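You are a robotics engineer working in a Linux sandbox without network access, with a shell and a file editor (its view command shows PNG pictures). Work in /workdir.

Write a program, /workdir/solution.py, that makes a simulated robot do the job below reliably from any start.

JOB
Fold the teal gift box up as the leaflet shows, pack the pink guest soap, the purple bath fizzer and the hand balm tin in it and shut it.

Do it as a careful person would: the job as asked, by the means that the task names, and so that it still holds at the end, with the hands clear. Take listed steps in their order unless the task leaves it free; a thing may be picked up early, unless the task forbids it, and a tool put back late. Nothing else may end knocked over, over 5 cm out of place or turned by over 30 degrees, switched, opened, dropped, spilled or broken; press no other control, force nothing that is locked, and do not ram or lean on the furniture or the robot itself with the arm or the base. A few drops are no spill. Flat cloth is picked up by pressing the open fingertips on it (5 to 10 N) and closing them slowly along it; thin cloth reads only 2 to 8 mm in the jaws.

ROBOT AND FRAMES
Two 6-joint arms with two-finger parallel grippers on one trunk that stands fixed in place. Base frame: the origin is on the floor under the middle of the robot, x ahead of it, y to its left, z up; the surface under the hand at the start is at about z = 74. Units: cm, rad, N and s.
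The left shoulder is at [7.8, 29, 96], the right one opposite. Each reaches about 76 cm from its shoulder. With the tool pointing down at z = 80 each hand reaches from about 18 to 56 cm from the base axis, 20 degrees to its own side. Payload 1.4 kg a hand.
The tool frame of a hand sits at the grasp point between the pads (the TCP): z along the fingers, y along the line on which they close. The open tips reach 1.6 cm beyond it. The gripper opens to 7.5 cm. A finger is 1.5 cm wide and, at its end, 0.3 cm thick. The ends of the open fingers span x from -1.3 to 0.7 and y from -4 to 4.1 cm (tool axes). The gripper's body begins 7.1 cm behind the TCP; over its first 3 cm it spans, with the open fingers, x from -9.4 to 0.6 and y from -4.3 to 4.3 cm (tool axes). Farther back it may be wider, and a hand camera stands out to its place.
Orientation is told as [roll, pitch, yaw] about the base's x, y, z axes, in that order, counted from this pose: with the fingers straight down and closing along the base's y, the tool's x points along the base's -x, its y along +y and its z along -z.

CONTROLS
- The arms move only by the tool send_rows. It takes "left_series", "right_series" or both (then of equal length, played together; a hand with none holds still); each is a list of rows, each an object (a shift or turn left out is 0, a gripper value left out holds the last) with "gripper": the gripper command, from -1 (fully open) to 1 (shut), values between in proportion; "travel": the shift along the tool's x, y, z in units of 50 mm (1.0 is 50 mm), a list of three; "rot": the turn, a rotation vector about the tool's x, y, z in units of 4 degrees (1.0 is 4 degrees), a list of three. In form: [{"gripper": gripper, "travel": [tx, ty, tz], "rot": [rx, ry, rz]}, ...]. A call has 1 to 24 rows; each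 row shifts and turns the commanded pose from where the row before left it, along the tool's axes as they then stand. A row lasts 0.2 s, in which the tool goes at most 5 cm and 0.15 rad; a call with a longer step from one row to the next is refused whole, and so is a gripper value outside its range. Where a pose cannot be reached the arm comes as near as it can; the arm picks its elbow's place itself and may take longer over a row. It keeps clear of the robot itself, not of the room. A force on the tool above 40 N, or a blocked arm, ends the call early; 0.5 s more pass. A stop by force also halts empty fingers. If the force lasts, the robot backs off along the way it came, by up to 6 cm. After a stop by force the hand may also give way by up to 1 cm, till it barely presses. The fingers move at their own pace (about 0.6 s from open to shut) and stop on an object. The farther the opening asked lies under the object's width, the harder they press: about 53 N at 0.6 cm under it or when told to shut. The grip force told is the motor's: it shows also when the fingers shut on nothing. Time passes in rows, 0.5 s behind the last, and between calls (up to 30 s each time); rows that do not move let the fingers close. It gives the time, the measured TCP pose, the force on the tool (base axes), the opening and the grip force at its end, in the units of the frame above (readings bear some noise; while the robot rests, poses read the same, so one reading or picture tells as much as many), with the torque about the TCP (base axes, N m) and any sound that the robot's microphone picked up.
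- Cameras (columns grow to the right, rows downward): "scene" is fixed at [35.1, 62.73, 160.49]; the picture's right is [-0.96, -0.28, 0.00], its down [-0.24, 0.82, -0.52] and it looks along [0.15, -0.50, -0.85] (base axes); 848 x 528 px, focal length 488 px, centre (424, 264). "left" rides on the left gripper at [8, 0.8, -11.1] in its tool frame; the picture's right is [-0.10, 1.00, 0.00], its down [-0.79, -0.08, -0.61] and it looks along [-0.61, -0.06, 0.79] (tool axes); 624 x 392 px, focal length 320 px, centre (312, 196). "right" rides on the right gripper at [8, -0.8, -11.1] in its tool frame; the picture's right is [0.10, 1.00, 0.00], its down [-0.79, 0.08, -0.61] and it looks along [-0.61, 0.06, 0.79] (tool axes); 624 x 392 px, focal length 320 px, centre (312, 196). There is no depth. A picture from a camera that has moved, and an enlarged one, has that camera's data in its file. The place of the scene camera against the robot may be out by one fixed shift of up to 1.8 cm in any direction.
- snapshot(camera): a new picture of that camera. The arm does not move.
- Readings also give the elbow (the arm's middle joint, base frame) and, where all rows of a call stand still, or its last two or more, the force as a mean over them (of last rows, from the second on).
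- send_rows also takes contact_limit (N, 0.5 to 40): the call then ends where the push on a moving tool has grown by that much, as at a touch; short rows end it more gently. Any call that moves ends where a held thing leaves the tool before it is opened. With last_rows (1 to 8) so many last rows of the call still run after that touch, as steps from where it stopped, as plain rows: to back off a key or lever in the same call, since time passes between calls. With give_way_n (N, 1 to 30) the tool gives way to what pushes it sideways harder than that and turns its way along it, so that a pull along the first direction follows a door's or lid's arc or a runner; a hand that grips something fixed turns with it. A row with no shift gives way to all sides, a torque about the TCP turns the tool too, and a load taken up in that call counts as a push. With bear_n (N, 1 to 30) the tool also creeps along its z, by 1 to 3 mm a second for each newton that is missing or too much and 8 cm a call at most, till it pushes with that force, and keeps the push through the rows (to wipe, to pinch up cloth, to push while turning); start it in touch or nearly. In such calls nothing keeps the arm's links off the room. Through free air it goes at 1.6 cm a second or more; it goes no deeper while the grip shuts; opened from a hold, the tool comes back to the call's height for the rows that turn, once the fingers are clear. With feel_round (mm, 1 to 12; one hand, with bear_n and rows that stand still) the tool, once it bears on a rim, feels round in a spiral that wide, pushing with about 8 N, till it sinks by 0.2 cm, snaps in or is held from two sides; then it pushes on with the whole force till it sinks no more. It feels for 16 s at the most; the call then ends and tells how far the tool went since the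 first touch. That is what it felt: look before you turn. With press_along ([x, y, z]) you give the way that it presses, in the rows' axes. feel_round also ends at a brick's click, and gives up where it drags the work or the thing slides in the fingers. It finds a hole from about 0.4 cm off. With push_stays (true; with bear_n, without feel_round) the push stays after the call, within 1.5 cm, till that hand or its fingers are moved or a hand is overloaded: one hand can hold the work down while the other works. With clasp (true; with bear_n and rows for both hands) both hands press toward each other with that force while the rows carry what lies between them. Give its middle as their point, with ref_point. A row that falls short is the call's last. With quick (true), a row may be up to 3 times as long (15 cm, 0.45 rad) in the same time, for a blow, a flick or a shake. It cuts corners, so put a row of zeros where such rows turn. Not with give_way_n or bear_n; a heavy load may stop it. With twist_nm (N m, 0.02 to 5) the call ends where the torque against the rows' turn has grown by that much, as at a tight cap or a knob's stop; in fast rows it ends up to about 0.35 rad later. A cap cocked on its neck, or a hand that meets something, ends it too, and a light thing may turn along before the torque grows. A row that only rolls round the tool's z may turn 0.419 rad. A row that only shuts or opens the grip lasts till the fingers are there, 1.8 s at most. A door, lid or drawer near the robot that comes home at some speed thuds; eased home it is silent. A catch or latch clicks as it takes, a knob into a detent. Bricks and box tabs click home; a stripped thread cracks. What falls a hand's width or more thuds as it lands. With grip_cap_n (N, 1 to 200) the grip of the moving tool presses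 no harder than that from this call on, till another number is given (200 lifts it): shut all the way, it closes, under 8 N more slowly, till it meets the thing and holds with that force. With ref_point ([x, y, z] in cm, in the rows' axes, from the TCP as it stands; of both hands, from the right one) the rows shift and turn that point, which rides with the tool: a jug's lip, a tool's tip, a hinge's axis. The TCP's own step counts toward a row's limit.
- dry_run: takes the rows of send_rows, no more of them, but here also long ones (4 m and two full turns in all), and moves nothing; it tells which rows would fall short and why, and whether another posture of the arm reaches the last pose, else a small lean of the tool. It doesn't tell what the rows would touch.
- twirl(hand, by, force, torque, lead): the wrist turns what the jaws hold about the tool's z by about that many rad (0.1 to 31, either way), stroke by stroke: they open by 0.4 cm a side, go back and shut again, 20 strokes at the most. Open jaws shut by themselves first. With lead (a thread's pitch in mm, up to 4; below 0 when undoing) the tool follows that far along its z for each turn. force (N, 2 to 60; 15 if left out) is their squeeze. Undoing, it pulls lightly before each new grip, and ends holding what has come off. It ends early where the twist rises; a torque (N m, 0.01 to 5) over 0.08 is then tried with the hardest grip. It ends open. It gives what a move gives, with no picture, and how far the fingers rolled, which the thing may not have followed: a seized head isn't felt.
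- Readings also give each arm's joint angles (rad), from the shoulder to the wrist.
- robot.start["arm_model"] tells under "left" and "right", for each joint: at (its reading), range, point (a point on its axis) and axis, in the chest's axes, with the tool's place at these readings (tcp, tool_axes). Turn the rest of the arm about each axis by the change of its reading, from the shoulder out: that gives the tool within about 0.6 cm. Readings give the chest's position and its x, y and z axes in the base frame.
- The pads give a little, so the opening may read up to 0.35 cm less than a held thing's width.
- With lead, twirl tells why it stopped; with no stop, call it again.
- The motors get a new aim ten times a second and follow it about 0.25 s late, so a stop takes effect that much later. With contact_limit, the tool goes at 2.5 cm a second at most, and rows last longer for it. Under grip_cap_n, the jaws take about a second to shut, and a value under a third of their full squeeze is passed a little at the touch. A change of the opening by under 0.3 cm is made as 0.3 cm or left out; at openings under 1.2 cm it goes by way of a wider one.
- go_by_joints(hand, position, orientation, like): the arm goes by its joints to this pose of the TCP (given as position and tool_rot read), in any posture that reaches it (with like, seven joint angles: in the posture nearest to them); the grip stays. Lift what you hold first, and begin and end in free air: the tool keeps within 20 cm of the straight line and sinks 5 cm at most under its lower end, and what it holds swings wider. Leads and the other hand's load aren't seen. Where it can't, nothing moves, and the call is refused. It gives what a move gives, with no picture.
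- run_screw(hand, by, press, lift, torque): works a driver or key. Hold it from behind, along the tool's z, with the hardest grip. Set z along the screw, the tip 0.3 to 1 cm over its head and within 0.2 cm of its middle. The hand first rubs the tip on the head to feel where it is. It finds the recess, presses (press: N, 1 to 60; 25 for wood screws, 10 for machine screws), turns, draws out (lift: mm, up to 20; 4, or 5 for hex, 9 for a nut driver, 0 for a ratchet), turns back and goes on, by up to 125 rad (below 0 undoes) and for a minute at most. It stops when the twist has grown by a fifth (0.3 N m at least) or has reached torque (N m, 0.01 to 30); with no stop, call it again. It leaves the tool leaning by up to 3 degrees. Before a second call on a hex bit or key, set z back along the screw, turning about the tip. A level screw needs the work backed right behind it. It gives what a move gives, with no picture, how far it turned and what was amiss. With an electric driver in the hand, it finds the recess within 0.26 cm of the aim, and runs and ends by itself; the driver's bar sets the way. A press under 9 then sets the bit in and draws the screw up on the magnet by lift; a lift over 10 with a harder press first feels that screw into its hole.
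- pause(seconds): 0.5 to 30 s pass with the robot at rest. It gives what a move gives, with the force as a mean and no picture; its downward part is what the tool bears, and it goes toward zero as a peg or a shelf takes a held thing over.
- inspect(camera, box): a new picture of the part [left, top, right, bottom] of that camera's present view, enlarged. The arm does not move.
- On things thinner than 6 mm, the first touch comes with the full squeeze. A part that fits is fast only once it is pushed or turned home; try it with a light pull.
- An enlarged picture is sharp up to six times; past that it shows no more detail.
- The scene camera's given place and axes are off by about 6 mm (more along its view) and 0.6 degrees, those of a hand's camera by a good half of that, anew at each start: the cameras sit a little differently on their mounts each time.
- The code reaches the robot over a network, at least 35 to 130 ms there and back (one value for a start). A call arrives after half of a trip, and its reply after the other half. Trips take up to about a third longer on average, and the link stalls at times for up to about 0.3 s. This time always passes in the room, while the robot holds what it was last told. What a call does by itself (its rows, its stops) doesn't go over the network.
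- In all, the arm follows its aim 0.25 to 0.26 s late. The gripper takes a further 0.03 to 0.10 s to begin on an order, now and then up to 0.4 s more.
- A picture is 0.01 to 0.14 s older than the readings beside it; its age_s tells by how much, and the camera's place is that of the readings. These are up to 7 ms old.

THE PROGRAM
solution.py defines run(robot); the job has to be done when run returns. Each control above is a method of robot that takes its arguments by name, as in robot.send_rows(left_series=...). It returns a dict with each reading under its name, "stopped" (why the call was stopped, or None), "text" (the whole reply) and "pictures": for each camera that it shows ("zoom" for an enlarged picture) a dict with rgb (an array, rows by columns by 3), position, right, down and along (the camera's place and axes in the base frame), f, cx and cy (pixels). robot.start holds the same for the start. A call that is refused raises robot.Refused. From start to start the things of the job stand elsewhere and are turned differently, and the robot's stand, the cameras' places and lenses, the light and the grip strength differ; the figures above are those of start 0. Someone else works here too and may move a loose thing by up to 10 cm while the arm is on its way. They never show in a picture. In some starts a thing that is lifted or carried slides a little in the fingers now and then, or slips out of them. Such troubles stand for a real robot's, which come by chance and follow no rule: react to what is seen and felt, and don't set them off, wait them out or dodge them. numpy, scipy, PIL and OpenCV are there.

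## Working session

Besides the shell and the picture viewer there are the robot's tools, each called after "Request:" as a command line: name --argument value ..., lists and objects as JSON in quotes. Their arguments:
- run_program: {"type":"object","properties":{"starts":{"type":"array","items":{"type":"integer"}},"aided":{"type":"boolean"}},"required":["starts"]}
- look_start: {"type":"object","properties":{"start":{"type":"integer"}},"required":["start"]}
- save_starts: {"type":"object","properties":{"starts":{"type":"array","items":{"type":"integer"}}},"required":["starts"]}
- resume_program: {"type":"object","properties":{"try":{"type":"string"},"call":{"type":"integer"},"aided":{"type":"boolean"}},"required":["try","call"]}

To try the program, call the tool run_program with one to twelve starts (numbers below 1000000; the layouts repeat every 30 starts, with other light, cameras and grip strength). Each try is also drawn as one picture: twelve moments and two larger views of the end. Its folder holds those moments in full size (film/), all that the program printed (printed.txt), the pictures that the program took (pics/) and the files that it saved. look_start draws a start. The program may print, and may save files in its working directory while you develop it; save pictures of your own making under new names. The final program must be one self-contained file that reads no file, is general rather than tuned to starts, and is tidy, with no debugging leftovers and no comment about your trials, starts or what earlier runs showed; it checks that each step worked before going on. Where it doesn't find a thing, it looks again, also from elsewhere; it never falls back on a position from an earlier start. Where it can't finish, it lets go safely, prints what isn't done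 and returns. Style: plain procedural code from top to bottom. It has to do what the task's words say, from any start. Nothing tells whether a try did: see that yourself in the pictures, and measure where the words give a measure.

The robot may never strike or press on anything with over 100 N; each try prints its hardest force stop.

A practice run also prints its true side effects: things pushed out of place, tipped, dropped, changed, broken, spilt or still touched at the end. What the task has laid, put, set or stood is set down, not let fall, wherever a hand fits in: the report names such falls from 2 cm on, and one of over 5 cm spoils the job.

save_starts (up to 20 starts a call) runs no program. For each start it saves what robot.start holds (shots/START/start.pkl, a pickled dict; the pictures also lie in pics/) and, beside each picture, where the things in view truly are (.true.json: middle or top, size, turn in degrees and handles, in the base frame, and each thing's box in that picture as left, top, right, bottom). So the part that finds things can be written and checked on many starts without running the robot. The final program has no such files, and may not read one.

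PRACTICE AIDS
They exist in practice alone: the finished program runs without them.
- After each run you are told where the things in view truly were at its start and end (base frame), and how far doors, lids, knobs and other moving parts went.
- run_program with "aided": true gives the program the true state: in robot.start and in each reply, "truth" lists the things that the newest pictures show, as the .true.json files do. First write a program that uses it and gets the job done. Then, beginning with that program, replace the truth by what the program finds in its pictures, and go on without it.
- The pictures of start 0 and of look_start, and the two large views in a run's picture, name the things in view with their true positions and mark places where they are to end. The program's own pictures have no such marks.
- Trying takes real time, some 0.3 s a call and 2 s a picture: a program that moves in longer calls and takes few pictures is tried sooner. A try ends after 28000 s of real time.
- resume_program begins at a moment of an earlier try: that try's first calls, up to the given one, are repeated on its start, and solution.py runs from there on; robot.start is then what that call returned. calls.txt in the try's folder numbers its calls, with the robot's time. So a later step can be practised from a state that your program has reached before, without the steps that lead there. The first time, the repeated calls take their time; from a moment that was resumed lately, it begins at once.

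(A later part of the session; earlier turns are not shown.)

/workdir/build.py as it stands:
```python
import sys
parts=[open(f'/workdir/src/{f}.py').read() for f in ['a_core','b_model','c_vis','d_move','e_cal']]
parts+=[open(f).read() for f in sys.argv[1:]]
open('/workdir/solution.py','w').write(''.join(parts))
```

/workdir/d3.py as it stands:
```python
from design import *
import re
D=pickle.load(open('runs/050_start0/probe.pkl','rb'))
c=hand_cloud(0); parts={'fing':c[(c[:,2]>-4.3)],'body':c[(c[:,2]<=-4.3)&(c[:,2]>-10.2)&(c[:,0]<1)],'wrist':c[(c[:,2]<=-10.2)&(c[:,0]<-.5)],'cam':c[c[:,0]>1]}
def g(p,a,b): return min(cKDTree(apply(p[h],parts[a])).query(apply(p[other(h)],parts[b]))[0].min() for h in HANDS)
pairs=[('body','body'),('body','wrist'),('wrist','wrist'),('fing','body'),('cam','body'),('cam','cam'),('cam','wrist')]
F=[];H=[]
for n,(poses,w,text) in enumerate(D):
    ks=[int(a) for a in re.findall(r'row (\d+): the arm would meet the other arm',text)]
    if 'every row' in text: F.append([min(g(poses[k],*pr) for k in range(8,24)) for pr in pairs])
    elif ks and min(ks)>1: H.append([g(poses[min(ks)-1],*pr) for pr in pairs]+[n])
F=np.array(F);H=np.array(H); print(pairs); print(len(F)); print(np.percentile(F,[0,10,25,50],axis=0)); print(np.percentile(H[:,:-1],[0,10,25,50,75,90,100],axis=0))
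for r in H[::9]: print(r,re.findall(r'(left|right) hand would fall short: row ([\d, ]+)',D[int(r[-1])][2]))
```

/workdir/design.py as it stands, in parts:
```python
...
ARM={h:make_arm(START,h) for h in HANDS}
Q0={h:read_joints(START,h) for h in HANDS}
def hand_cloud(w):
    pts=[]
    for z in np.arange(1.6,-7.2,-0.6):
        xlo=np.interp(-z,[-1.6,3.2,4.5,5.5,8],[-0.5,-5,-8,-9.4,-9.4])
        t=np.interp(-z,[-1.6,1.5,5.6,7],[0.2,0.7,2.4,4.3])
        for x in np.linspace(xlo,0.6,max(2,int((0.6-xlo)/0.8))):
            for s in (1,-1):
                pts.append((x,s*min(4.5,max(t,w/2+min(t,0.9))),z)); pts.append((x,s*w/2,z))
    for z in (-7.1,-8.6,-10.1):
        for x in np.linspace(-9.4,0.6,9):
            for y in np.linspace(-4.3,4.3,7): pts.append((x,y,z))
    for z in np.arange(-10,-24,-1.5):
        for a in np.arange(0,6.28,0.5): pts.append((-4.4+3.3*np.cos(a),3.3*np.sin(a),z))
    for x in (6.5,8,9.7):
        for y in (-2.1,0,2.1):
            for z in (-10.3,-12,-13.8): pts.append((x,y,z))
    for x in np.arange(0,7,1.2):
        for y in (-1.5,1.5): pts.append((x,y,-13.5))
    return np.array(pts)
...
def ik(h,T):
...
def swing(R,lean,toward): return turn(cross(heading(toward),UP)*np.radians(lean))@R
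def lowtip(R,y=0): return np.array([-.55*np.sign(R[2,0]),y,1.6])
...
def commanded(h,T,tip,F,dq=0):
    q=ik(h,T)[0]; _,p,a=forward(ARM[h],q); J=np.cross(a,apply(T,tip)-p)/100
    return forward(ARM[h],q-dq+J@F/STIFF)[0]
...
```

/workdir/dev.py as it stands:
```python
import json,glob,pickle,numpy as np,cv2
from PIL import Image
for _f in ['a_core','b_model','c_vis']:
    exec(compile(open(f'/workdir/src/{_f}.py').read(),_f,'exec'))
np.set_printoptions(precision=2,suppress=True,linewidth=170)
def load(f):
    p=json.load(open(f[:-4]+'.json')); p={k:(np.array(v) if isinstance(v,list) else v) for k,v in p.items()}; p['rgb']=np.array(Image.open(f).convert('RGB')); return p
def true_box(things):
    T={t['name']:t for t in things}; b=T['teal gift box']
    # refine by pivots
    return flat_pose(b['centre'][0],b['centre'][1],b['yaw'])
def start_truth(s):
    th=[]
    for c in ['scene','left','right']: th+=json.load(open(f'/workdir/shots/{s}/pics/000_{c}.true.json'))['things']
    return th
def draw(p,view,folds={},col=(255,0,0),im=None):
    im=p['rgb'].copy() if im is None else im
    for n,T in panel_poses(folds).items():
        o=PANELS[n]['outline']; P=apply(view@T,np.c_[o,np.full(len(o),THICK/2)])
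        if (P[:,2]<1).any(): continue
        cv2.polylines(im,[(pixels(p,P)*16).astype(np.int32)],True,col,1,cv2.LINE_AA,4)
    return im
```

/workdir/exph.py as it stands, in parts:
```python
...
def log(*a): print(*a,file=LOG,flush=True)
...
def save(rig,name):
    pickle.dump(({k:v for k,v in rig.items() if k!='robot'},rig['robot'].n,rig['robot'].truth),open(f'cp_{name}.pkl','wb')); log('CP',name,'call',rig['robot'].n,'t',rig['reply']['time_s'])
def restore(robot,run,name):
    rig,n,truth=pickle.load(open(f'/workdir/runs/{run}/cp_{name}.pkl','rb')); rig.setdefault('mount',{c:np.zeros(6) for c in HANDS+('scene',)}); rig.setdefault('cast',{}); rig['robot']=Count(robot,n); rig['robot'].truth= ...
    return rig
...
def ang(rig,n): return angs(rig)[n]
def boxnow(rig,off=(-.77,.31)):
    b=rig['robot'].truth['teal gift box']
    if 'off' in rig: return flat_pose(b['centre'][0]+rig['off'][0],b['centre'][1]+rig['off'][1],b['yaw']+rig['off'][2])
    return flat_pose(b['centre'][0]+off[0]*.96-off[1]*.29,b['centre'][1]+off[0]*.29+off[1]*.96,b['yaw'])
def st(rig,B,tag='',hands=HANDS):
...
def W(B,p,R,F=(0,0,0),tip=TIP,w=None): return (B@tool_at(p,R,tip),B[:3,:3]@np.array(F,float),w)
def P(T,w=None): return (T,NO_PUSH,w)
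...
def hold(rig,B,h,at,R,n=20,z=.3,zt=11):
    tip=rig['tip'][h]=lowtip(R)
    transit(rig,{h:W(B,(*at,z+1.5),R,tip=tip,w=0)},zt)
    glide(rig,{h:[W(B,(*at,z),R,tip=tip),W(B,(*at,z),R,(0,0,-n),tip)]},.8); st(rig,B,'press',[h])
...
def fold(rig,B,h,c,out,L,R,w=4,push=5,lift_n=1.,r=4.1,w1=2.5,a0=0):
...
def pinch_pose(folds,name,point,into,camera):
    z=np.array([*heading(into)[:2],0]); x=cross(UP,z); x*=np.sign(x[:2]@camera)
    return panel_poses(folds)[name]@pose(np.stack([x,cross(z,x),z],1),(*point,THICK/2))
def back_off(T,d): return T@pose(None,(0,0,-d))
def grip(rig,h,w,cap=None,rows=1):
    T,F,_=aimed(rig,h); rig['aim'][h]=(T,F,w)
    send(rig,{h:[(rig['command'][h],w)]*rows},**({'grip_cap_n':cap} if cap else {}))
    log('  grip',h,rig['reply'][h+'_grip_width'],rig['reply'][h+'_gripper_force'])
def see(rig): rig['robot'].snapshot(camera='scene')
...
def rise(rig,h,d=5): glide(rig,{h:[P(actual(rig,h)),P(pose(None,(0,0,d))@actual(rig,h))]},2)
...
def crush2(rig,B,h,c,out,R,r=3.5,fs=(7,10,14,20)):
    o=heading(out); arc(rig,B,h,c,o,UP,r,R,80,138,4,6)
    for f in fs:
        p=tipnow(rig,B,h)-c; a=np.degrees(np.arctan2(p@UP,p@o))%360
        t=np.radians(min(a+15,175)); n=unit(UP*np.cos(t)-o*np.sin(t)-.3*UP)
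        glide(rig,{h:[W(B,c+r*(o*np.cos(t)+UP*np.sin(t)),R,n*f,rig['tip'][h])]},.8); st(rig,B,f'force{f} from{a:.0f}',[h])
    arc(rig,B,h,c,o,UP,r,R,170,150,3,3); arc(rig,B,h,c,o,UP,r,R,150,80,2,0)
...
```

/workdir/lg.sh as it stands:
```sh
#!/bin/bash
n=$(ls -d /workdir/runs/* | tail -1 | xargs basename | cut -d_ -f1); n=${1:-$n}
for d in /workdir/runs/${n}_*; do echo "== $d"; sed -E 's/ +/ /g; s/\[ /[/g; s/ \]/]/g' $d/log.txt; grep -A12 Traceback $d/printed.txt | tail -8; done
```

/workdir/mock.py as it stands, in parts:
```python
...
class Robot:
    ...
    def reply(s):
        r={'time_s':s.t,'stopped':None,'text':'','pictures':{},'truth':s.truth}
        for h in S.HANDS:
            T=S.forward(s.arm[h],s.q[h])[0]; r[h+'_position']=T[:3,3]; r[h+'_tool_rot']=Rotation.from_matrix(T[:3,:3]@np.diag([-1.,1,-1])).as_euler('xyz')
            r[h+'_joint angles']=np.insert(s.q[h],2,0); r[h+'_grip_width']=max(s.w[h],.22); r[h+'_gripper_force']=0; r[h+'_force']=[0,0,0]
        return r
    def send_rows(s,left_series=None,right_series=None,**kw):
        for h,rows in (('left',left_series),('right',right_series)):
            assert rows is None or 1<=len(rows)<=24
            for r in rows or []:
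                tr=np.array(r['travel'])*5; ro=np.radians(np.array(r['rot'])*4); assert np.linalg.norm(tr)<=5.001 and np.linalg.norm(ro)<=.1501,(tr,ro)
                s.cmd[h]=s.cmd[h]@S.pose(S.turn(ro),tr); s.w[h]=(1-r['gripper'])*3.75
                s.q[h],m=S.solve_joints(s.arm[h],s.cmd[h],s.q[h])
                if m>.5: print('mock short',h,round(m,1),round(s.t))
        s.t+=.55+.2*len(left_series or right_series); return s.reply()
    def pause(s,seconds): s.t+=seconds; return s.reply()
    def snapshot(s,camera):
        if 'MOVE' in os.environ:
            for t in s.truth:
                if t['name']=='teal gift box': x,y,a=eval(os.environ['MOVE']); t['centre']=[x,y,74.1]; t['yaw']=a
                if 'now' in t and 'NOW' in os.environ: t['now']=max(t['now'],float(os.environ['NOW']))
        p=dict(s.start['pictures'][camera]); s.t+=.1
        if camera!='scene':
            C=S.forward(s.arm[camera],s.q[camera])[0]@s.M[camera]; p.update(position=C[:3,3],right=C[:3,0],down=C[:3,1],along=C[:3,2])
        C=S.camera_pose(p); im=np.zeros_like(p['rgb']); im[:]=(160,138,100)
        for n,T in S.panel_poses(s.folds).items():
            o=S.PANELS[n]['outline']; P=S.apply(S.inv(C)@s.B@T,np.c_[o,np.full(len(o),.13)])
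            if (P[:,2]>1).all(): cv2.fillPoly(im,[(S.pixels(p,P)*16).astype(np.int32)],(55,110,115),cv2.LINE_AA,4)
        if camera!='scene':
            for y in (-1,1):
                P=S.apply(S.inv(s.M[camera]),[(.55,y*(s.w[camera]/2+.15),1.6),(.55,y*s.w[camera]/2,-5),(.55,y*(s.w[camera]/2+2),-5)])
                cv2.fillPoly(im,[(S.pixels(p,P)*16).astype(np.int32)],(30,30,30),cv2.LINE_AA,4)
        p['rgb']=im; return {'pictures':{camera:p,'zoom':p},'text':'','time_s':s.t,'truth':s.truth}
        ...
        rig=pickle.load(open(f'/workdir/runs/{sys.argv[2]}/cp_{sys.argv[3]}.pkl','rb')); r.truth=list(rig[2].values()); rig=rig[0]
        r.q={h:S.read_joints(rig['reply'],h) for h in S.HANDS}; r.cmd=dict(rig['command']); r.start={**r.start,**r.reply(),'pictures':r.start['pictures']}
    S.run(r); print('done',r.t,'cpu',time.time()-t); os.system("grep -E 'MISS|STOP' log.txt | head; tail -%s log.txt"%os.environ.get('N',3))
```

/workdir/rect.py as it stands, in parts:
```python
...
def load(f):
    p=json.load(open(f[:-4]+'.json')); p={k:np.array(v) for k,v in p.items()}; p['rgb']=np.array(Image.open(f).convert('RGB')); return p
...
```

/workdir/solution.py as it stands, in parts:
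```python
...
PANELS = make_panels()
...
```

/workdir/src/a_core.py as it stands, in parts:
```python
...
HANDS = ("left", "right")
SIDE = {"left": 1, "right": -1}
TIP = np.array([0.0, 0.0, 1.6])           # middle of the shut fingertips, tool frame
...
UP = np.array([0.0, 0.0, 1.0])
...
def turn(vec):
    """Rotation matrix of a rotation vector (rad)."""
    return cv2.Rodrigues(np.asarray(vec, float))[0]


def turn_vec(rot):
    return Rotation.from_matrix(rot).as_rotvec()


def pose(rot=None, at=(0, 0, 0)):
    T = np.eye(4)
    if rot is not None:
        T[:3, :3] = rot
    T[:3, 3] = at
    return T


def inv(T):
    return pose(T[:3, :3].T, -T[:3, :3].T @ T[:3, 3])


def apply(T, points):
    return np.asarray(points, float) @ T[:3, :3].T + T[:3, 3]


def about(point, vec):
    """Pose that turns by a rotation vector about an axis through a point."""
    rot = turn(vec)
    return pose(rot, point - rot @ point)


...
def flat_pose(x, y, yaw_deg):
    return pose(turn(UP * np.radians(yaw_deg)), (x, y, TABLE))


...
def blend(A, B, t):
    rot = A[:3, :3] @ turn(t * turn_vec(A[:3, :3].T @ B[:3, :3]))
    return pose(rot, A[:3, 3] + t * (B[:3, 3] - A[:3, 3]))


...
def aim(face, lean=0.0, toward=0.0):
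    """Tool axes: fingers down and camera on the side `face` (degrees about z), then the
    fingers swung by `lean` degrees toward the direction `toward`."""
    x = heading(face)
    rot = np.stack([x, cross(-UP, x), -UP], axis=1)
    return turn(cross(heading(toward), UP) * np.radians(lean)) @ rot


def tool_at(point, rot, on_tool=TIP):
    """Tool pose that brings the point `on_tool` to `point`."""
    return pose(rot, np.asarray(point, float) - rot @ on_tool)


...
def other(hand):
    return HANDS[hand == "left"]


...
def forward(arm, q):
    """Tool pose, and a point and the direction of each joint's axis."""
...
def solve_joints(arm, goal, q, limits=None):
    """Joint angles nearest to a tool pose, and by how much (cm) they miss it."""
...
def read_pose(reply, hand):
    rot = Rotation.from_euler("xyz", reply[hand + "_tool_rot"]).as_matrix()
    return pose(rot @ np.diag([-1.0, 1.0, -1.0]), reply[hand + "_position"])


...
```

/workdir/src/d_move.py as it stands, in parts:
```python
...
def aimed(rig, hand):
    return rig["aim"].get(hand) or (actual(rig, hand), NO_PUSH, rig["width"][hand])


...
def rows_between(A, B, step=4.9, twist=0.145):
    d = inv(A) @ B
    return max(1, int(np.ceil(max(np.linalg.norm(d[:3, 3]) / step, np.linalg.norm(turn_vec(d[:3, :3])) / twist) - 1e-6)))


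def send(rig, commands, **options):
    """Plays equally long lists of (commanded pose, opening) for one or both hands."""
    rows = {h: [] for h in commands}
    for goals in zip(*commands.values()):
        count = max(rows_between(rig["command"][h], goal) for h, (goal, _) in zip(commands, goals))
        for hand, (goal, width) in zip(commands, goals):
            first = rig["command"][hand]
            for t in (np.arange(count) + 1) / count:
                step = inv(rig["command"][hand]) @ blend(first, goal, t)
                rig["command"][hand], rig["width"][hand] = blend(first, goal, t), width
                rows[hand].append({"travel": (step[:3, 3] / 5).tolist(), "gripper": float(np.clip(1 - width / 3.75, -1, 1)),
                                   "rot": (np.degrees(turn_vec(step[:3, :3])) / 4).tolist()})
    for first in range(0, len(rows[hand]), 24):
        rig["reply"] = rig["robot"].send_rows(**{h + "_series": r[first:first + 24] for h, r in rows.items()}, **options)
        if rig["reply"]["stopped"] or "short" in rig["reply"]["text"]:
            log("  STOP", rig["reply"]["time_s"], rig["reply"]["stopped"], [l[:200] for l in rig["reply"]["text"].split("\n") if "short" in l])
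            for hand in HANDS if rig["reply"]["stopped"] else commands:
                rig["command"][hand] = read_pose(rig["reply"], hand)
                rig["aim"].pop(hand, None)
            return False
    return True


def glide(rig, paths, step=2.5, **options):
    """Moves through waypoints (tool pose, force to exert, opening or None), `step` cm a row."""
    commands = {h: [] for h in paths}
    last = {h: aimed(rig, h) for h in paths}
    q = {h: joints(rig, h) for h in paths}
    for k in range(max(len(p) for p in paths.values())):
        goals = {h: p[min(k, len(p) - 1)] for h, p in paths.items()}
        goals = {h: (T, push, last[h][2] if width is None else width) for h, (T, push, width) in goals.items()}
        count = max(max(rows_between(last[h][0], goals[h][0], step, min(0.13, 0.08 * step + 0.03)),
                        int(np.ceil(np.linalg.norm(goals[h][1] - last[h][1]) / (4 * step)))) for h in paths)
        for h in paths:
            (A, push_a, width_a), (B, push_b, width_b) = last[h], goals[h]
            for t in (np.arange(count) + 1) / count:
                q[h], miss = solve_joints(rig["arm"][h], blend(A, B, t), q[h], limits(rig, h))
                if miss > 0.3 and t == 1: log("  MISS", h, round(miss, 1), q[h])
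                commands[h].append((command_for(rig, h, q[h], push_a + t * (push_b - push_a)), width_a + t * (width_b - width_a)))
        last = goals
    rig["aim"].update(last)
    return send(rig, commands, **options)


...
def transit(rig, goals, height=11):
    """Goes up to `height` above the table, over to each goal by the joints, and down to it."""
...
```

Request:
run_program --starts '[0]' --aided true

```text
start 0: the program ran to its end; ended at 155 s after 393 calls; force stops 0; side effects: none; picture: runs/050_start0/film.png
truly, at the start (base frame, cm): teal gift box middle [43.5, 18.0, 74.1], turned -11.0 degrees; pink guest soap middle [41.5, -5.8, 75.2], turned 159.0 degrees; teal gift box inside top [43.5, 18.2, 74.3], turned -11.0 degrees; purple bath fizzer middle [43.3, -21.9, 75.1], turned -155.0 degrees; hand balm tin middle [57.3, -14.0, 75.0], turned -154.0 degrees; teal gift box left front ear middle [29.3, 9.9, 74.1], turned to -0.0 degrees (shut 90.0, open 0.0); teal gift box left side middle [31.4, 20.4, 74.1], turned to 0.0 degrees (shut 90.0, open 0.0); teal gift box front wall middle [41.4, 7.4, 74.1], turned to -0.0 degrees (shut 90.0, open 0.0); teal gift box wall top middle [40.8, 4.5, 74.1], turned to -0.0 degrees (shut 90.0, open 0.0); teal gift box inner wall middle [40.2, 1.6, 74.1], turned to -0.0 degrees (shut 90.0, open 0.0); teal gift box left back ear middle [33.6, 31.0, 74.1], turned to 0.0 degrees (shut 90.0, open 0.0); teal gift box back wall middle [45.6, 28.6, 74.1], turned to -0.0 degrees (shut 90.0, open 0.0); teal gift box right front ear middle [53.5, 5.0, 74.1], turned to -0.0 degrees (shut 90.0, open 0.0); teal gift box right side middle [55.6, 15.6, 74.1], turned to 0.0 degrees (shut 90.0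, open 0.0); teal gift box left lid wing middle [36.7, 41.3, 74.1], turned to 0.0 degrees (shut 90.0, open 0.0); teal gift box lid middle [47.7, 38.7, 74.1], turned to 0.0 degrees (shut 90.0, open 0.0)
truly, at the end (base frame, cm): teal gift box middle [43.5, 18.0, 74.1], turned -11.0 degrees; pink guest soap middle [41.5, -5.8, 75.2], turned 159.0 degrees; teal gift box inside top [43.5, 18.2, 74.3], turned -11.0 degrees; purple bath fizzer middle [43.3, -21.9, 75.1], turned -155.0 degrees; hand balm tin middle [57.3, -14.0, 75.0], turned -154.0 degrees; teal gift box right side middle [55.6, 15.6, 74.1], turned to 0.0 degrees (shut 90.0, open 0.0); teal gift box right front ear middle [53.5, 5.0, 74.1], turned to -0.0 degrees (shut 90.0, open 0.0); teal gift box front wall middle [41.4, 7.4, 74.1], turned to -0.0 degrees (shut 90.0, open 0.0); teal gift box wall top middle [40.8, 4.5, 74.1], turned to -0.0 degrees (shut 90.0, open 0.0); teal gift box inner wall middle [40.2, 1.6, 74.1], turned to -0.0 degrees (shut 90.0, open 0.0); teal gift box right back ear middle [57.7, 26.1, 74.1], turned to 0.0 degrees (shut 90.0, open 0.0); teal gift box back wall middle [45.6, 28.6, 74.1], turned to -0.0 degrees (shut 90.0, open 0.0); teal gift box left side middle [31.4, 20.4, 74.1], turned to 0.0 degrees (shut 90.0, open 0.0); teal gift box left front ear middle [29.3, 9.9, 74.1], turned to -0.0 degrees (shut 90.0, open 0.0); teal gift box left back ear middle [33.6, 31.0, 74.1], turned to 0.0 degrees (shut 90.0, open 0.0); teal gift box right lid wing middle [58.8, 36.8, 74.1], turned to 0.0 degrees (shut 90.0, open 0.0)
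truly, parts that move: teal gift box left front ear turns from 90 (shut) to 0 (open) degrees: -0 at the start, -0 to -0 on the way, -0 at the end; teal gift box left side turns from 90 (shut) to 0 (open) degrees: 0 at the start, 0 to 0 on the way, 0 at the end; teal gift box front wall turns from 90 (shut) to 0 (open) degrees: -0 at the start, -0 to -0 on the way, -0 at the end; teal gift box wall top turns from 90 (shut) to 0 (open) degrees: -0 at the start, -0 to -0 on the way, -0 at the end; teal gift box inner wall turns from 90 (shut) to 0 (open) degrees: -0 at the start, -0 to -0 on the way, -0 at the end; teal gift box left back ear turns from 90 (shut) to 0 (open) degrees: 0 at the start, 0 to 0 on the way, 0 at the end; teal gift box back wall turns from 90 (shut) to 0 (open) degrees: -0 at the start, -0 to -0 on the way, -0 at the end; teal gift box right front ear turns from 90 (shut) to 0 (open) degrees: -0 at the start, -0 to -0 on the way, -0 at the end
```

```bash
cd /workdir; sed -i 's/049_start0/050_start0/' d3.py; python3 d3.py
```

```text
[('body', 'body'), ('body', 'wrist'), ('wrist', 'wrist'), ('fing', 'body'), ('cam', 'body'), ('cam', 'cam'), ('cam', 'wrist')]
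31
[[0.06 0.31 1.67 0.11 0.09 0.33 0.21]
 [0.08 0.42 2.92 0.17 0.31 0.36 0.35]
 [0.09 0.59 3.92 0.28 0.65 4.54 0.77]
 [0.18 1.72 5.22 0.43 2.51 7.24 6.69]]
[[ 0.05  0.14  0.57  0.06  0.12  0.39  0.18]
 [ 0.11  0.38  2.81  0.24  0.34  3.92  0.44]
 [ 0.16  0.6   3.39  0.4   0.92  6.42  2.86]
 [ 0.26  1.6   4.82  1.25  3.29 12.76  5.5 ]
 [ 0.83  2.92  6.1   2.78  6.63 17.31  9.91]
 [ 2.67  4.59  7.27  4.38  9.25 20.86 12.73]
 [24.48 25.41 28.78 24.26 27.17 33.   29.08]]
[0.19 1.56 4.22 4.26 5.94 7.95 5.56 0.  ] [('right', '17, 18, 19, 20, 21, 22, 23, 24 ')]
[ 0.11  0.39  4.04  0.35  0.67  9.84  2.48 16.  ] [('right', '24 ')]
[ 0.14  0.49  2.17  0.15  1.41 13.26  5.33 29.  ] [('right', '23, 24 ')]
[ 0.3   1.99  4.21  0.98  0.35  6.16  0.37 51.  ] [('right', '22, 23, 24 ')]
[ 0.25  0.14  4.    0.07  7.48 20.12 12.15 72.  ] [('right', '16, 17, 18, 19, 20, 21, 22, 23, 24 ')]
[ 0.1   0.52  2.47  0.42  3.03 15.38  7.81 90.  ] [('right', '21, 22, 23, 24 ')]
[  0.21   1.59   3.27   1.83   2.79   1.36   4.44 107.  ] [('right', '21, 22, 23, 24 ')]
[  1.21   3.55   8.7    1.7    0.41   6.26   0.28 128.  ] [('right', '22, 23, 24 ')]
[  0.11   1.79   4.5    0.41   1.     9.14   2.86 142.  ] [('right', '20, 21, 22, 23, 24 ')]
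[  3.33   5.04   6.84   5.97   7.82  18.3   10.39 154.  ] [('right', '12, 13, 14, 15, 16, 17, 18, 19, 20, 21, 22, 23, 24 ')]
[  3.03   0.49   5.     2.06   9.42  22.6   13.28 170.  ] [('right', '14, 15, 16, 17, 18, 19, 20, 21, 22, 23, 24 ')]
[  0.8    2.28   5.86   2.46   2.7    6.74   5.44 189.  ] [('right', '17, 18, 19, 20, 21, 22, 23, 24 ')]
[  0.16   4.59   8.34   1.17   3.01   8.05   0.51 207.  ] [('right', '17, 18, 19, 20, 21, 22, 23, 24 ')]
[  0.32   1.47   5.2    0.26   4.42   6.73   0.86 227.  ] [('right', '16, 17, 18, 19, 20, 21, 22, 23, 24 ')]
[  0.12   0.39   3.39   0.76   1.26   3.79   3.28 248.  ] [('right', '22, 23, 24 ')]
[  6.26  10.41  13.78   8.19   4.91  10.18   5.27 263.  ] [('right', '12, 13, 14, 15, 16, 17, 18, 19, 20, 21, 22, 23, 24 ')]
[  0.28   1.54   3.7    0.53   2.69   0.39   4.71 284.  ] [('right', '24 ')]
[  0.13   0.31   3.03   0.13   1.21  11.87   4.4  301.  ] [('right', '23, 24 ')]
[  0.31   0.84   5.61   2.04   8.35  18.48  12.68 316.  ] [('right', '14, 15, 16, 17, 18, 19, 20, 21, 22, 23, 24 ')]
[  0.33   1.33   4.47   0.99   2.5   12.66   5.02 335.  ] [('right', '18, 19, 20, 21, 22, 23, 24 ')]
[  0.21   0.39   4.28   0.29   0.36   5.86   1.37 347.  ] [('right', '23, 24 ')]
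```

```bash
cd /workdir; cat > d4.py <<'E'
from design import *
import re
from scipy.optimize import least_squares as LS
D=pickle.load(open('runs/050_start0/probe.pkl','rb'))
T0,p0,a0=forward(ARM['left'],Q0['left']); print(apply(inv(T0),p0))
S=[]
for n,(poses,ql,text) in enumerate(D):
    ks=[(int(a),float(b)) for a,b in re.findall(r'row (\d+): the arm would meet the other arm; short by ([\d.]+)',text)]
    if not ks or min(ks)[0]==1: continue
    k,b=min(ks); k-=1
    Tr=blend(poses[k]['right'],poses[k-1]['right'],min(b/1.4,1.5)); Tl=poses[k]['left']
    qr=ik('right',Tr)[0]
    S.append((Tl,Tr,forward(ARM['left'],ql)[1],forward(ARM['right'],qr)[1]))
L,R,PL,PR=map(np.array,zip(*S)); print(len(L)); pickle.dump(S,open('obs.pkl','wb'))
t=np.linspace(0,1,25)[None,:,None]
def seg(a,b): return a[:,None]*(1-t)+b[:,None]*t
def pt(T,p): return T[:,:3,:3]@np.array(p,float)+T[:,:3,3]
def dd(a,b): return np.linalg.norm(a[:,:,None]-b[:,None],axis=-1).min((1,2))
for tip in ((0,0,0),(-4.4,0,-5),(-4.4,0,0),(-2,0,-4)):
    d=dd(seg(pt(L,tip),PL[:,4]),seg(pt(R,tip),PR[:,4])); print(tip,np.percentile(d,[0,10,25,50,75,90,100]))
def parts(T,Pj,x): return [(seg(pt(T,(x[0],0,x[1])),pt(T,(x[2],0,x[3]))),x[4]),(seg(Pj[:,2],Pj[:,3]),x[5]),(seg(Pj[:,3],Pj[:,4]),x[6])]
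def al(x): return np.array([dd(a,b)-ra-rb for a,ra in parts(L,PL,x) for b,rb in parts(R,PR,x)])
r=LS(lambda x:al(x).min(0),[-4.4,-6,-4.4,-18,4.5,4,4],loss='cauchy',f_scale=.7,diff_step=1e-2); print(r.x); print(np.percentile(r.fun,[0,5,10,25,50,75,90,95,100])); print(np.bincount(al(r.x).argmin(0)))
E
python3 d4.py
```

```text
[[ 24.25  15.35   8.86]
 [ 22.47  14.41   4.78]
 [ 17.62  11.94 -21.05]
 [ -4.41   0.04 -24.03]
 [ -7.87  -1.88 -16.63]
 [ -4.39   0.   -13.1 ]]
188
(0, 0, 0) [ 1.46  3.47  5.8   8.9  10.56 12.44 31.81]
(-4.4, 0, -5) [ 1.23  5.39  6.95  9.15 10.91 12.64 34.81]
(-4.4, 0, 0) [ 0.33  3.32  5.02  7.75 10.14 11.97 33.45]
(-2, 0, -4) [ 3.08  5.4   7.14  9.12 10.86 12.73 33.69]
[  7.93 -11.86 -12.13 -22.82   0.65   4.19   5.06]
[-2.75 -1.52 -1.11 -0.66  0.06  0.66  1.11  2.31  6.74]
[  0   0  35   2   0  19   4   0 128]
```

```bash
cd /workdir; cat > d4.py <<'E'
from design import *
from scipy.optimize import least_squares as LS
S=pickle.load(open('obs.pkl','rb'))
L,R,PL,PR=map(np.array,zip(*S))
t=np.linspace(0,1,25)[None,:,None]
def seg(a,b): return a[:,None]*(1-t)+b[:,None]*t
def pt(T,p): return T[:,:3,:3]@np.array(p,float)+T[:,:3,3]
def dd(a,b): return np.linalg.norm(a[:,:,None]-b[:,None],axis=-1).min((1,2))
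def parts(T,Pj): return [seg(Pj[:,2],Pj[:,3]),seg(Pj[:,3],Pj[:,4]),seg(Pj[:,4],Pj[:,5]),seg(Pj[:,5],pt(T,(-4.4,0,-7)))]
M=np.array([[dd(a,b) for b in parts(R,PR)] for a in parts(L,PL)])
f=lambda x:(M-x[:,None,None]-x[None,:,None]).reshape(16,-1)
r=LS(lambda x:f(x).min(0),[4.5,4.5,4.5,2],loss='cauchy',f_scale=.5); print(r.x); print(np.percentile(r.fun,[0,5,10,25,50,75,90,95,100])); print(np.bincount(f(r.x).argmin(0),minlength=16).reshape(4,4))
print(np.percentile(M,[0,3],axis=2))
for i in np.argsort(-r.fun)[:8]: print(r.fun[i].round(1),PL[i,2],PL[i,3],PR[i,2],PR[i,3],R[i,:3,3])
E
python3 d4.py
```

```text
[4.04 5.14 4.27 2.46]
[-2.68 -1.35 -1.1  -0.71  0.09  0.74  3.39  4.74 10.4 ]
[[  0  23   0   0]
 [  0 142   0   0]
 [  0  18   0   1]
 [  0   1   0   3]]
[[[ 7.03  6.5   7.42 12.53]
  [10.43  8.2   8.2   8.98]
  [10.43  7.91  7.89  7.38]
  [14.03  8.01  7.56  2.95]]

 [[12.36  8.97  8.99 13.43]
  [11.66  8.96  8.93 10.58]
  [11.66  8.67  8.61  8.71]
  [14.91  8.97  8.43  5.03]]]
10.4 [ 22.92  21.8  116.37] [ 44.43  11.41 108.31] [ 13.92 -24.32 121.22] [ 31.72 -11.52 108.74] [37.71 -9.17 85.07]
8.9 [ 22.35  24.12 117.46] [ 44.17  16.3  107.52] [ 17.1  -19.61 118.84] [ 33.56  -4.17 107.58] [37.64 -7.07 83.76]
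7.0 [ 23.74  21.58 115.65] [ 45.39  11.33 107.76] [ 18.29 -20.42 118.62] [ 32.6   -9.25 101.11] [47.13 -6.31 82.05]
6.8 [ 28.39  20.85 110.32] [ 51.68  11.35 108.45] [  8.36 -17.59 120.15] [ 13.05   7.1  117.99] [19.37 12.29 95.21]
6.8 [ 25.71  24.07 114.76] [ 48.89  17.13 107.66] [ 16.72 -17.11 117.87] [ 32.23   1.54 110.96] [35.19  0.45 86.74]
6.5 [ 22.35  24.12 117.46] [ 44.17  16.3  107.52] [ 18.26 -19.24 118.16] [ 34.81  -4.7  105.87] [46.67 -2.78 84.9 ]
5.9 [ 22.92  21.8  116.37] [ 44.43  11.41 108.31] [ 19.81 -21.86 118.34] [ 40.28  -9.76 109.93] [46.34 -3.65 86.97]
4.9 [ 22.92  21.8  116.37] [ 44.43  11.41 108.31] [ 17.   -21.99 119.7 ] [ 35.8   -8.26 110.  ] [42.34 -0.69 87.65]
```

```bash
cd /workdir; cat > d4.py <<'E'
from design import *
import re
D=pickle.load(open('runs/050_start0/probe.pkl','rb'))
t=np.linspace(0,1,25)[:,None]
def seg(a,b): return a*(1-t)+b*t
def dd(a,b): return np.linalg.norm(a[:,None]-b[None],axis=-1).min()
out=[]; import collections; C=collections.Counter()
for n,(poses,ql,text) in enumerate(D):
    C[re.sub(r'[\d., ]+',' ',text)[:150]]+=1
    ks=[int(a) for a in re.findall(r'row (\d+): the arm would meet the other arm',text)]
    if not ks or min(ks)==1: continue
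    k=min(ks)-1; Tr=poses[k]['right']; Tl=poses[k]['left']; qr=ik('right',Tr)[0]
    pl=forward(ARM['left'],ql)[1]; pr=forward(ARM['right'],qr)[1]
    d=dd(seg(pl[3],pl[4]),seg(pr[3],pr[4]))
    out.append((d,n,qr,Tr[:3,3],apply(Tr,(8,0,-11)),Tl[:3,3],apply(Tl,(8,0,-11)),text))
for k,v in C.items(): print(v,k)
for o in sorted(out,key=lambda o:-o[0])[:9]: print(round(o[0],1),*o[1:7],'\n   ',o[7][28:200])
E
python3 d4.py
```

```text
151 right hand would fall short: row (row : the arm would meet the other arm; short by cm and rad; no clear posture reaches the last pose from here; it do
36 right hand would fall short: row (row : the arm would meet the other arm; short by cm and rad; no clear posture reaches the last pose from here)
83 right hand would fall short: row (row : the arm would meet the robot's body; short by cm and rad; no clear posture reaches the last pose from here; it
24 right hand would fall short: row (row : the arm would meet the robot's body; short by cm and rad; no clear posture reaches the last pose from here)
31 every row is in reach
24 right hand would fall short: row (row : the arm would meet the robot's body; short by cm and rad; another posture of the arm reaches the last pose)
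1 right hand would fall short: row (row : joint at its end ( is at the shoulder); short by cm and rad; no clear posture reaches the last pose from here;
4 right hand would fall short: row (row : the arm would meet the other arm; short by cm and rad; another posture of the arm reaches the last pose)
3 right hand would fall short: row (row : the arm is stretched; short by cm and rad; no clear posture reaches the last pose from here; it does with the 
3 right hand would fall short: row (row : the arm can't take that pose from this posture; short by cm and rad; no clear posture reaches the last pose fr
36.0 351 [ 1.35  0.43  1.49  0.77  1.81 -0.28] [20.86 12.24 94.63] [ 17.79   0.78 101.28] [49.15 12.11 84.03] [50.43 22.34 92.9 ] 
     row 4, 5, 6, 7, 8, 9, 10, 11, 12, 13, 14, 15, 16, 17, 18, 19, 20, 21, 22, 23, 24 (row 4: the arm would meet the other arm; short by 1.5 cm and 0.0 rad; no clear posture re
29.1 220 [ 1.35  0.31  1.48  1.16  1.57 -0.22] [14.63  4.57 97.24] [ 14.25  -5.35 106.54] [40.9   3.16 84.58] [40.96 11.2  95.55] 
     row 5, 6, 7, 8, 9, 10, 11, 12, 13, 14, 15, 16, 17, 18, 19, 20, 21, 22, 23, 24 (row 5: the arm would meet the other arm; short by 1.0 cm and 0.0 rad; no clear posture reach
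27.0 134 [ 1.2   0.31  1.73  0.94  1.77 -0.39] [23.08  0.17 91.73] [ 20.52  -8.64 101.77] [45.12  6.47 86.28] [46.22 15.66 96.25] 
     row 8, 9, 10, 11, 12, 13, 14, 15, 16, 17, 18, 19, 20, 21, 22, 23, 24 (row 8: the arm would meet the other arm; short by 0.9 cm and 0.0 rad; no clear posture reaches the la
23.8 155 [1.33 0.14 1.85 0.76 1.34 0.8 ] [ 8.21  6.89 95.22] [  2.85  -1.81 104.2 ] [38.19  3.82 86.78] [38.25 12.33 97.39] 
     row 2, 3, 4, 5, 6, 7, 8, 9, 10, 11, 12, 13, 14, 15, 16, 17, 18, 19, 20, 21, 22, 23, 24 (row 2: the arm would meet the other arm; short by 0.8 cm and 0.0 rad; no clear post
19.2 130 [ 0.64  0.34  1.96  0.47  1.46 -0.91] [38.58 -7.95 85.37] [ 36.43 -18.89  93.16] [44.68  1.01 86.93] [ 44.03  -2.58 100.03] 
     row 17, 18, 19, 20, 21, 22, 23, 24 (row 17: the arm would meet the other arm; short by 1.5 cm and 0.0 rad; no clear posture reaches the last pose from here; it does with t
18.3 263 [ 0.75  0.55  1.7   0.74  1.65 -0.97] [38.25 -6.42 83.89] [ 37.67 -14.81  94.58] [49.4   6.24 86.37] [45.6   2.07 98.74] 
     row 12, 13, 14, 15, 16, 17, 18, 19, 20, 21, 22, 23, 24 (row 12: the arm would meet the other arm; short by 0.9 cm and 0.0 rad; no clear posture reaches the last pose from 
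17.5 344 [ 0.68  0.54  2.03 -0.14  1.76 -0.97] [46.93 -5.85 82.19] [ 40.83 -16.33  88.35] [43.61  3.73 85.03] [38.9  -0.08 97.21] 
     row 17, 18, 19, 20, 21, 22, 23, 24 (row 17: the arm would meet the other arm; short by 0.5 cm and 0.0 rad; another posture of the arm reaches the last pose)
17.5 210 [ 0.88  0.61  1.46  0.88  1.58 -0.69] [35.45  0.87 86.74] [34.16 -8.53 96.48] [40.84  9.91 86.58] [36.98  9.41 99.61] 
     row 17, 18, 19, 20, 21, 22, 23, 24 (row 17: the arm would meet the other arm; short by 0.5 cm and 0.0 rad; no clear posture reaches the last pose from here; it does with t
16.5 260 [ 0.72  0.58  1.73  0.26  1.75 -0.9 ] [46.76 -2.49 84.94] [ 41.56 -12.66  92.33] [49.4   6.24 86.37] [45.6   2.07 98.74] 
     row 18, 19, 20, 21, 22, 23, 24 (row 18: the arm would meet the other arm; short by 0.3 cm and 0.0 rad; no clear posture reaches the last pose from here; it does with the t
```

```bash
cd /workdir; cat > d4.py <<'E'
from design import *
rig,n,truth=pickle.load(open('runs/048_start48/cp_tilted.pkl','rb')); print(np.degrees(rig['dq']['left']),np.degrees(rig['dq']['right']),rig['off'])
B=flat_pose(40.3,-11.8,5)
def show(h,p,R,tip,F):
    T=B@tool_at(p,R,tip); C=commanded(h,T,tip,B[:3,:3]@np.array(F,float),rig['dq'][h]); q=ik(h,C)[0]; P=forward(ARM[h],q)[1]
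    print(h,q,'\n  elbow',P[2],'j3',P[3],'j4',P[4],'j5',P[5],'tcp',C[:3,3],'cam',apply(C,(8,0,-12)))
R=aim(90,20,270); show('left',(11,23,.3),R,lowtip(R),(0,0,-14))
R=swing(aim(270,20,90),8,0); show('right',(-11.8,20.7,6.3),R,lowtip(R,3.75*np.sign(-R[0,1])),(0,0,0))
R=swing(aim(90,35,270),20,180); show('left',(3,25,.3),R,lowtip(R),(0,0,-20))
R=swing(aim(270,20,90),15,0); show('right',(.94,21.3,6.2),R,lowtip(R,2*np.sign(-R[0,1])),(0,0,0))
E
python3 d4.py; ./lg.sh 048 | grep -B3 -A3 "STOP 492" | cut -c1-100; grep -n " 49[0-4]\.\| 48[0-9]\." runs/048_start48/calls.txt
```

```text
[-1.26  0.14  0.42  3.06  1.2   6.16] [ 0.43  0.2   0.31 -0.   -1.63 -4.92] [-0.98  0.63  0.73]
left [ 0.38  0.98  1.44  0.65  1.26 -1.2 ] 
  elbow [ 28.17  21.02 110.74] j3 [47.42 13.25 96.42] j4 [51.58 11.57 89.33] j5 [47.75 11.94 85.7 ] tcp [47.17 12.01 71.89] cam [47.95 23.36 80.76]
right [ 1.02  0.61  1.65  0.51  1.5  -0.55] 
  elbow [ 14.97 -15.43 117.63] j3 [ 26.86   3.91 106.65] j4 [ 30.2    9.34 101.19] j5 [28.74  7.42 96.48] tcp [30.64  7.81 82.78] cam [29.35 -3.84 91.19]
left [ 0.26  0.95  1.6   0.67  1.02 -1.32] 
  elbow [ 28.75  24.01 111.29] j3 [46.68 19.31 94.19] j4 [49.88 18.47 86.47] j5 [45.36 17.76 83.81] tcp [42.4  15.25 70.55] cam [44.24 28.06 76.91]
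right [ 0.88  0.83  1.3   0.58  1.54 -0.72] 
  elbow [ 19.67 -13.42 113.79] j3 [ 34.91   5.07 105.92] j4 [ 39.19  10.26 100.89] j5 [37.77  8.72 96.02] tcp [41.29  9.17 82.66] cam [39.   -2.51 90.8 ]
484 press L[10.56 23.33 0.26] F[0.6 -1.3 -14.] box[-0.1 0.] 0 t0 wing+=0.0
490 slide R[-13.38 20.73 0.08] F[3.2 0.4 -2.7] box[-0.1 0.] 0 t0 
490 in R[-13.4 20.73 0.09] F[4.8 0.5 -2.3] box[-0.1 0.] 0 t0 
 STOP 492.9 None ['right hand out of reach, approached as far as the arm can: row 9 (row 9: the arm 
493 tilt R[-11.82 20.65 6.28] F[-0. 0. -0.1] box[0.2 -0.] 0 t14 wing-=18.3 lid=-0.4 wing+=13.3
 STOP 493.6 None ['right hand out of reach, approached as far as the arm can: row 1 (row 1: the arm 
494 down R[-11.82 20.65 6.26] F[-0. -0. 0.2] box[0.2 -0.] 0 t14 
233:233 482.5 s send_rows
234:234 484.4 s send_rows
235:235 486.8 s send_rows
236:236 488.0 s send_rows
237:237 489.5 s send_rows
238:238 490.5 s send_rows
239:239 492.9 s send_rows
240:240 493.6 s send_rows
241:241 494.6 s send_rows
```

```bash
cd /workdir; cat > clear.py <<'E'
import numpy as np
from scipy.spatial import cKDTree
src=open('/workdir/design.py').read(); exec(src[src.index('def hand_cloud'):src.index('CL={}')])
CL={}
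def hc(w):
    w=round(w)
    if w not in CL: CL[w]=hand_cloud(w)
    return CL[w]
t=np.linspace(0,1,16)[:,None]
def seg(a,b): return a*(1-t)+b*t
def dd(a,b): return np.linalg.norm(a[:,None]-b[None],axis=-1).min()
def links(S,arm,q):
    """clearance by the checker's model (want >=2)"""
    T={};P={}
    for h in S.HANDS: T[h],P[h],_=S.forward(arm[h],q[h])
    part={h:np.vstack([seg(P[h][2],P[h][3]),seg(P[h][3],P[h][4]),seg(P[h][4],P[h][5])]) for h in S.HANDS}
    return min(dd(part['left'],part['right'])-11,*[dd(part[h],S.apply(T[S.other(h)],[(8,0,-12)]))-8 for h in S.HANDS])
def hands(S,T,w): return cKDTree(S.apply(T['left'],hc(w['left']))).query(S.apply(T['right'],hc(w['right'])))[0].min()
E
python3 - <<'E'
s=open('/workdir/mock.py').read()
a=s.index("    def send_rows"); b=s.index("    def pause")
s=s[:a]+'''    def send_rows(s,left_series=None,right_series=None,**kw):
        import clear
        n=len(left_series or right_series); assert 1<=n<=24; g1=g2=99; short=0
        for k in range(n):
            for h,rows in (('left',left_series),('right',right_series)):
                if not rows: continue
                r=rows[k]; tr=np.array(r['travel'])*5; ro=np.radians(np.array(r['rot'])*4); assert np.linalg.norm(tr)<=5.001 and np.linalg.norm(ro)<=.1501,(tr,ro)
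                s.cmd[h]=s.cmd[h]@S.pose(S.turn(ro),tr); s.w[h]=(1-r['gripper'])*3.75
                s.q[h],m=S.solve_joints(s.arm[h],s.cmd[h],s.q[h]); short=max(short,m)
            g1=min(g1,clear.links(S,s.arm,s.q))
        if getattr(s,'rig',None):
            T={h:S.aimed(s.rig,h)[0] for h in S.HANDS}; g2=clear.hands(S,T,s.w)
            for h in S.HANDS: s.qr[h]=S.solve_joints(s.arm[h],T[h],s.q[h])[0]-s.rig['dq'][h] if h in s.rig['aim'] else s.q[h]
        else: s.qr=dict(s.q)
        if g1<2.5 or g2<2.5 or short>.5: print(f'mock t{s.t:.0f} links {g1:.1f} hands {g2:.1f} short {short:.1f}',' < '.join(f'{f.function}:{f.lineno}' for f in __import__('inspect').stack()[2:7] if 'solution' in f.filename and f.function not in ('send','glide')))
        s.t+=.55+.2*n; return s.reply()
'''+s[b:]
s=s.replace("T=S.forward(s.arm[h],s.q[h])[0]; r[h+'_position']","T=S.forward(s.arm[h],s.qr[h])[0]; r[h+'_position']").replace("np.insert(s.q[h],2,0)","np.insert(s.qr[h],2,0)").replace("S.forward(s.arm[camera],s.q[camera])","S.forward(s.arm[camera],s.qr[camera])")
s=s.replace("s.t=0\n","s.t=0; s.qr=dict(s.q)\n").replace("r.cmd=dict(rig['command']);","r.cmd=dict(rig['command']); r.qr=dict(r.q);")
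s=s.replace("    S.run(r);","    _send=S.send\n    def send(rig,*a,**k):\n        r.rig=rig; return _send(rig,*a,**k)\n    S.send=send\n    S.run(r);")
open('/workdir/mock.py','w').write(s)
s=open('/workdir/src/d_move.py').read()
a=s.index("def send("); b=s.index("def glide(")
s=s[:a]+'''def send(rig, commands, **options):
    """Plays equally long lists of (commanded pose, opening) for one or both hands. False if they were cut short."""
    rows, poses = {h: [] for h in commands}, {h: [rig["command"][h]] for h in commands}
    for goals in zip(*commands.values()):
        count = max(rows_between(poses[h][-1], goal) for h, (goal, _) in zip(commands, goals))
        for hand, (goal, width) in zip(commands, goals):
            first, rig["width"][hand] = poses[hand][-1], width
            for t in (np.arange(count) + 1) / count:
                poses[hand].append(blend(first, goal, t))
                step = inv(poses[hand][-2]) @ poses[hand][-1]
                rows[hand].append({"travel": (step[:3, 3] / 5).tolist(), "gripper": float(np.clip(1 - width / 3.75, -1, 1)),
                                   "rot": (np.degrees(turn_vec(step[:3, :3])) / 4).tolist()})
    for first in range(0, len(rows[hand]), 24):
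        reply = rig["reply"] = rig["robot"].send_rows(**{h + "_series": r[first:first + 24] for h, r in rows.items()}, **options)
        short = re.search(r"\\(row (\\d+):[^)]*short by ([\\d.]+) cm", reply["text"])
        for hand in commands:
            rig["command"][hand] = poses[hand][:first + 25][-1]
            if short:
                A, B = poses[hand][first + int(short[1]) - 1:][:2]
                rig["command"][hand] = blend(B, A, min(1, float(short[2]) / max(0.1, np.linalg.norm(B[:3, 3] - A[:3, 3]))))
                rig["aim"].pop(hand, None)
        if reply["stopped"]:
            rig["command"], rig["aim"] = {h: read_pose(reply, h) for h in HANDS}, {}
        if short or reply["stopped"]:
            log("  STOP", reply["time_s"], reply["stopped"], [l[:200] for l in reply["text"].split("\\n") if "short" in l])
            return False
    return True


'''+s[b:]
open('/workdir/src/d_move.py','w').write(s)
s=open('/workdir/src/a_core.py').read()
open('/workdir/src/a_core.py','w').write("import re\n\n"+s)
E
cat >> exph.py <<'E'
def grip_side(rig,B,h,s,v=3,lean=25):
    sg='+-'[s<0]; G=pinch_pose({'side'+sg:90},'side'+sg,(14.4*s,v),90+90*s+s*lean*SIDE[h],(0,SIDE[h])); rig['tip'][h]=TIP
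    transit(rig,{h:P(back_off(B@G,4),4)},8); glide(rig,{h:[P(B@G)]},1.5); grip(rig,h,0,25); return G
def tip_over(rig,B,h,G,name,top):
    p=PANELS[name]
    def way(a,f=.8): return (B@about(p['crease'],p['axis']*np.radians(-a))@G,UP*f,None)
    glide(rig,{h:[way(a) for a in np.linspace(0,top,5)]},2.5); st(rig,B,'tilted',[h])
    glide(rig,{h:[way(a,0) for a in np.linspace(top,0,5)]},2.5)
def let_go(rig,h,w=3,d=4):
    grip(rig,h,w); glide(rig,{h:[P(back_off(aimed(rig,h)[0],d))]},2)
E
cat > exp.py <<'E'

def run(robot):
    rig=restore(robot,'047_start48','tray'); B=boxnow(rig); h='right'
    B2=flat_pose(40,-9,5); G=grip_side(rig,B,h,-1,1)
    glide(rig,{h:[P(blend(B,B2,t)@G) for t in np.linspace(0,1,5)]},1.2); see(rig); st(rig,B2,'dragged',[h]); B=boxnow(rig)
    hold(rig,B,'left',(0,30.7),aim(90,30,270),15); tip_over(rig,B,h,G,'flap',38); rise(rig,'left',3)
    hold(rig,B,'left',(11.2,24),swing(aim(90,30,270),10,180),15); tip_over(rig,B,h,G,'wing+',38); rise(rig,'left',3)
    let_go(rig,h); see(rig); st(rig,B,'free',[]); B=boxnow(rig)
    hold(rig,B,'left',(-11.2,24),swing(aim(90,25,270),10,0),15); G=grip_side(rig,B,h,1,1); tip_over(rig,B,h,G,'wing-',38); rise(rig,'left',3)
    let_go(rig,h); transit(rig,{'left':W(B,(0,38,12),aim(110,20,300),w=7.5)}); see(rig); st(rig,B,'free',[]); B=boxnow(rig); save(rig,'tilted')
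    hold(rig,B,'right',(0,18.5),aim(270,30,90),22)
    R=swing(aim(90,25,270),12,0)
    c=fold(rig,B,'left',(-9.2,24.5),180,4.4,R,w=7,r=3.5,lift_n=1.1,push=5.5)
    if ang(rig,'wing-')<40: return
    crush2(rig,B,'left',c,180,R)
    R=swing(aim(90,25,270),12,180)
    c=fold(rig,B,'left',(9.2,24.5),0,4.4,R,w=7,r=3.5,lift_n=1.1,push=5.5)
    if ang(rig,'wing+')<40: return
    crush2(rig,B,'left',c,0,R); save(rig,'wings')
    R=swing(aim(180,25,270),8,0)
    c=fold(rig,B,'left',(3,28.8),90,4.45,R,w=7,r=3.5,lift_n=1.3,push=6.5)
    if ang(rig,'flap')<40: return
    crush2(rig,B,'left',c,90,R); save(rig,'flap')
E
python3 build.py exph.py exp.py; NOW=50 MOVE=41,-9.6,4.3 python3 mock.py 18 047_start48 tray; grep -n "^def run" solution.py
```

```text
  MISS right 1.1 [ 1.03  0.68  1.09  1.49  1.71 -0.63]
  MISS right 1.1 [ 1.03  0.68  1.09  1.49  1.71 -0.63]
  MISS right 2.3 [ 0.44  0.8   1.17  1.49  0.93 -1.13]
  MISS right 2.3 [ 0.44  0.8   1.17  1.49  0.93 -1.13]
120 arc150 at147 r3.5 L[ 3.11 25.29  1.84] F[ 0.1 -1.7 -2.8] box[0. 0.] 0 t0 
122 arc80 at78 r3.5 L[ 3.08 28.93  3.38] F[-0.   0.   0.1] box[0. 0.] 0 t0 
CP flap call 279 t 121.75000000000004
mock t67 links 4.8 hands 2.3 short 0.0 catch:698 < fold:710
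mock t68 links 4.4 hands 2.5 short 0.0 catch:699 < fold:710
mock t69 links 4.2 hands 2.5 short 0.0 fold:715 < run:862
mock t71 links 4.3 hands 1.8 short 0.0 fold:715 < run:862
mock t72 links 4.7 hands 1.8 short 0.0 fold:715 < run:862
mock t73 links 3.8 hands 0.2 short 0.0 arc:688 < crush2:833
mock t75 links 3.8 hands 0.2 short 0.0 crush2:837 < run:864
mock t75 links 3.8 hands 0.3 short 0.0 crush2:837 < run:864
mock t76 links 3.9 hands 0.2 short 0.0 crush2:837 < run:864
mock t77 links 4.1 hands 0.2 short 0.0 crush2:837 < run:864
mock t78 links 3.6 hands 0.2 short 0.0 arc:688 < crush2:838
mock t80 links 4.0 hands 1.9 short 0.0 arc:688 < crush2:838
mock t86 links 5.3 hands 2.3 short 0.0 catch:698 < fold:710
mock t90 links 5.7 hands 2.0 short 0.0 fold:715 < run:866
mock t91 links 6.1 hands 2.0 short 0.0 fold:715 < run:866
mock t93 links 3.5 hands 0.2 short 0.0 arc:688 < crush2:833
mock t94 links 3.2 hands 0.2 short 0.0 crush2:837 < run:868
mock t95 links 2.7 hands 0.2 short 0.0 crush2:837 < run:868
mock t96 links 2.4 hands 0.3 short 0.0 crush2:837 < run:868
mock t97 links 2.4 hands 0.2 short 0.0 crush2:837 < run:868
mock t98 links 2.5 hands 0.2 short 0.0 arc:688 < crush2:838
mock t100 links 4.5 hands 2.1 short 0.0 arc:688 < crush2:838
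mock t113 links 6.4 hands 1.2 short 0.0 arc:688 < crush2:833
mock t115 links 5.9 hands 0.5 short 0.0 crush2:837 < run:872
mock t115 links 5.3 hands 0.5 short 0.0 crush2:837 < run:872
mock t116 links 5.3 hands 0.6 short 0.0 crush2:837 < run:872
mock t117 links 5.4 hands 0.6 short 0.0 crush2:837 < run:872
mock t118 links 5.4 hands 0.5 short 0.0 arc:688 < crush2:838
done 121.75000000000004 cpu 1.0280930995941162
851:def run(robot):
```

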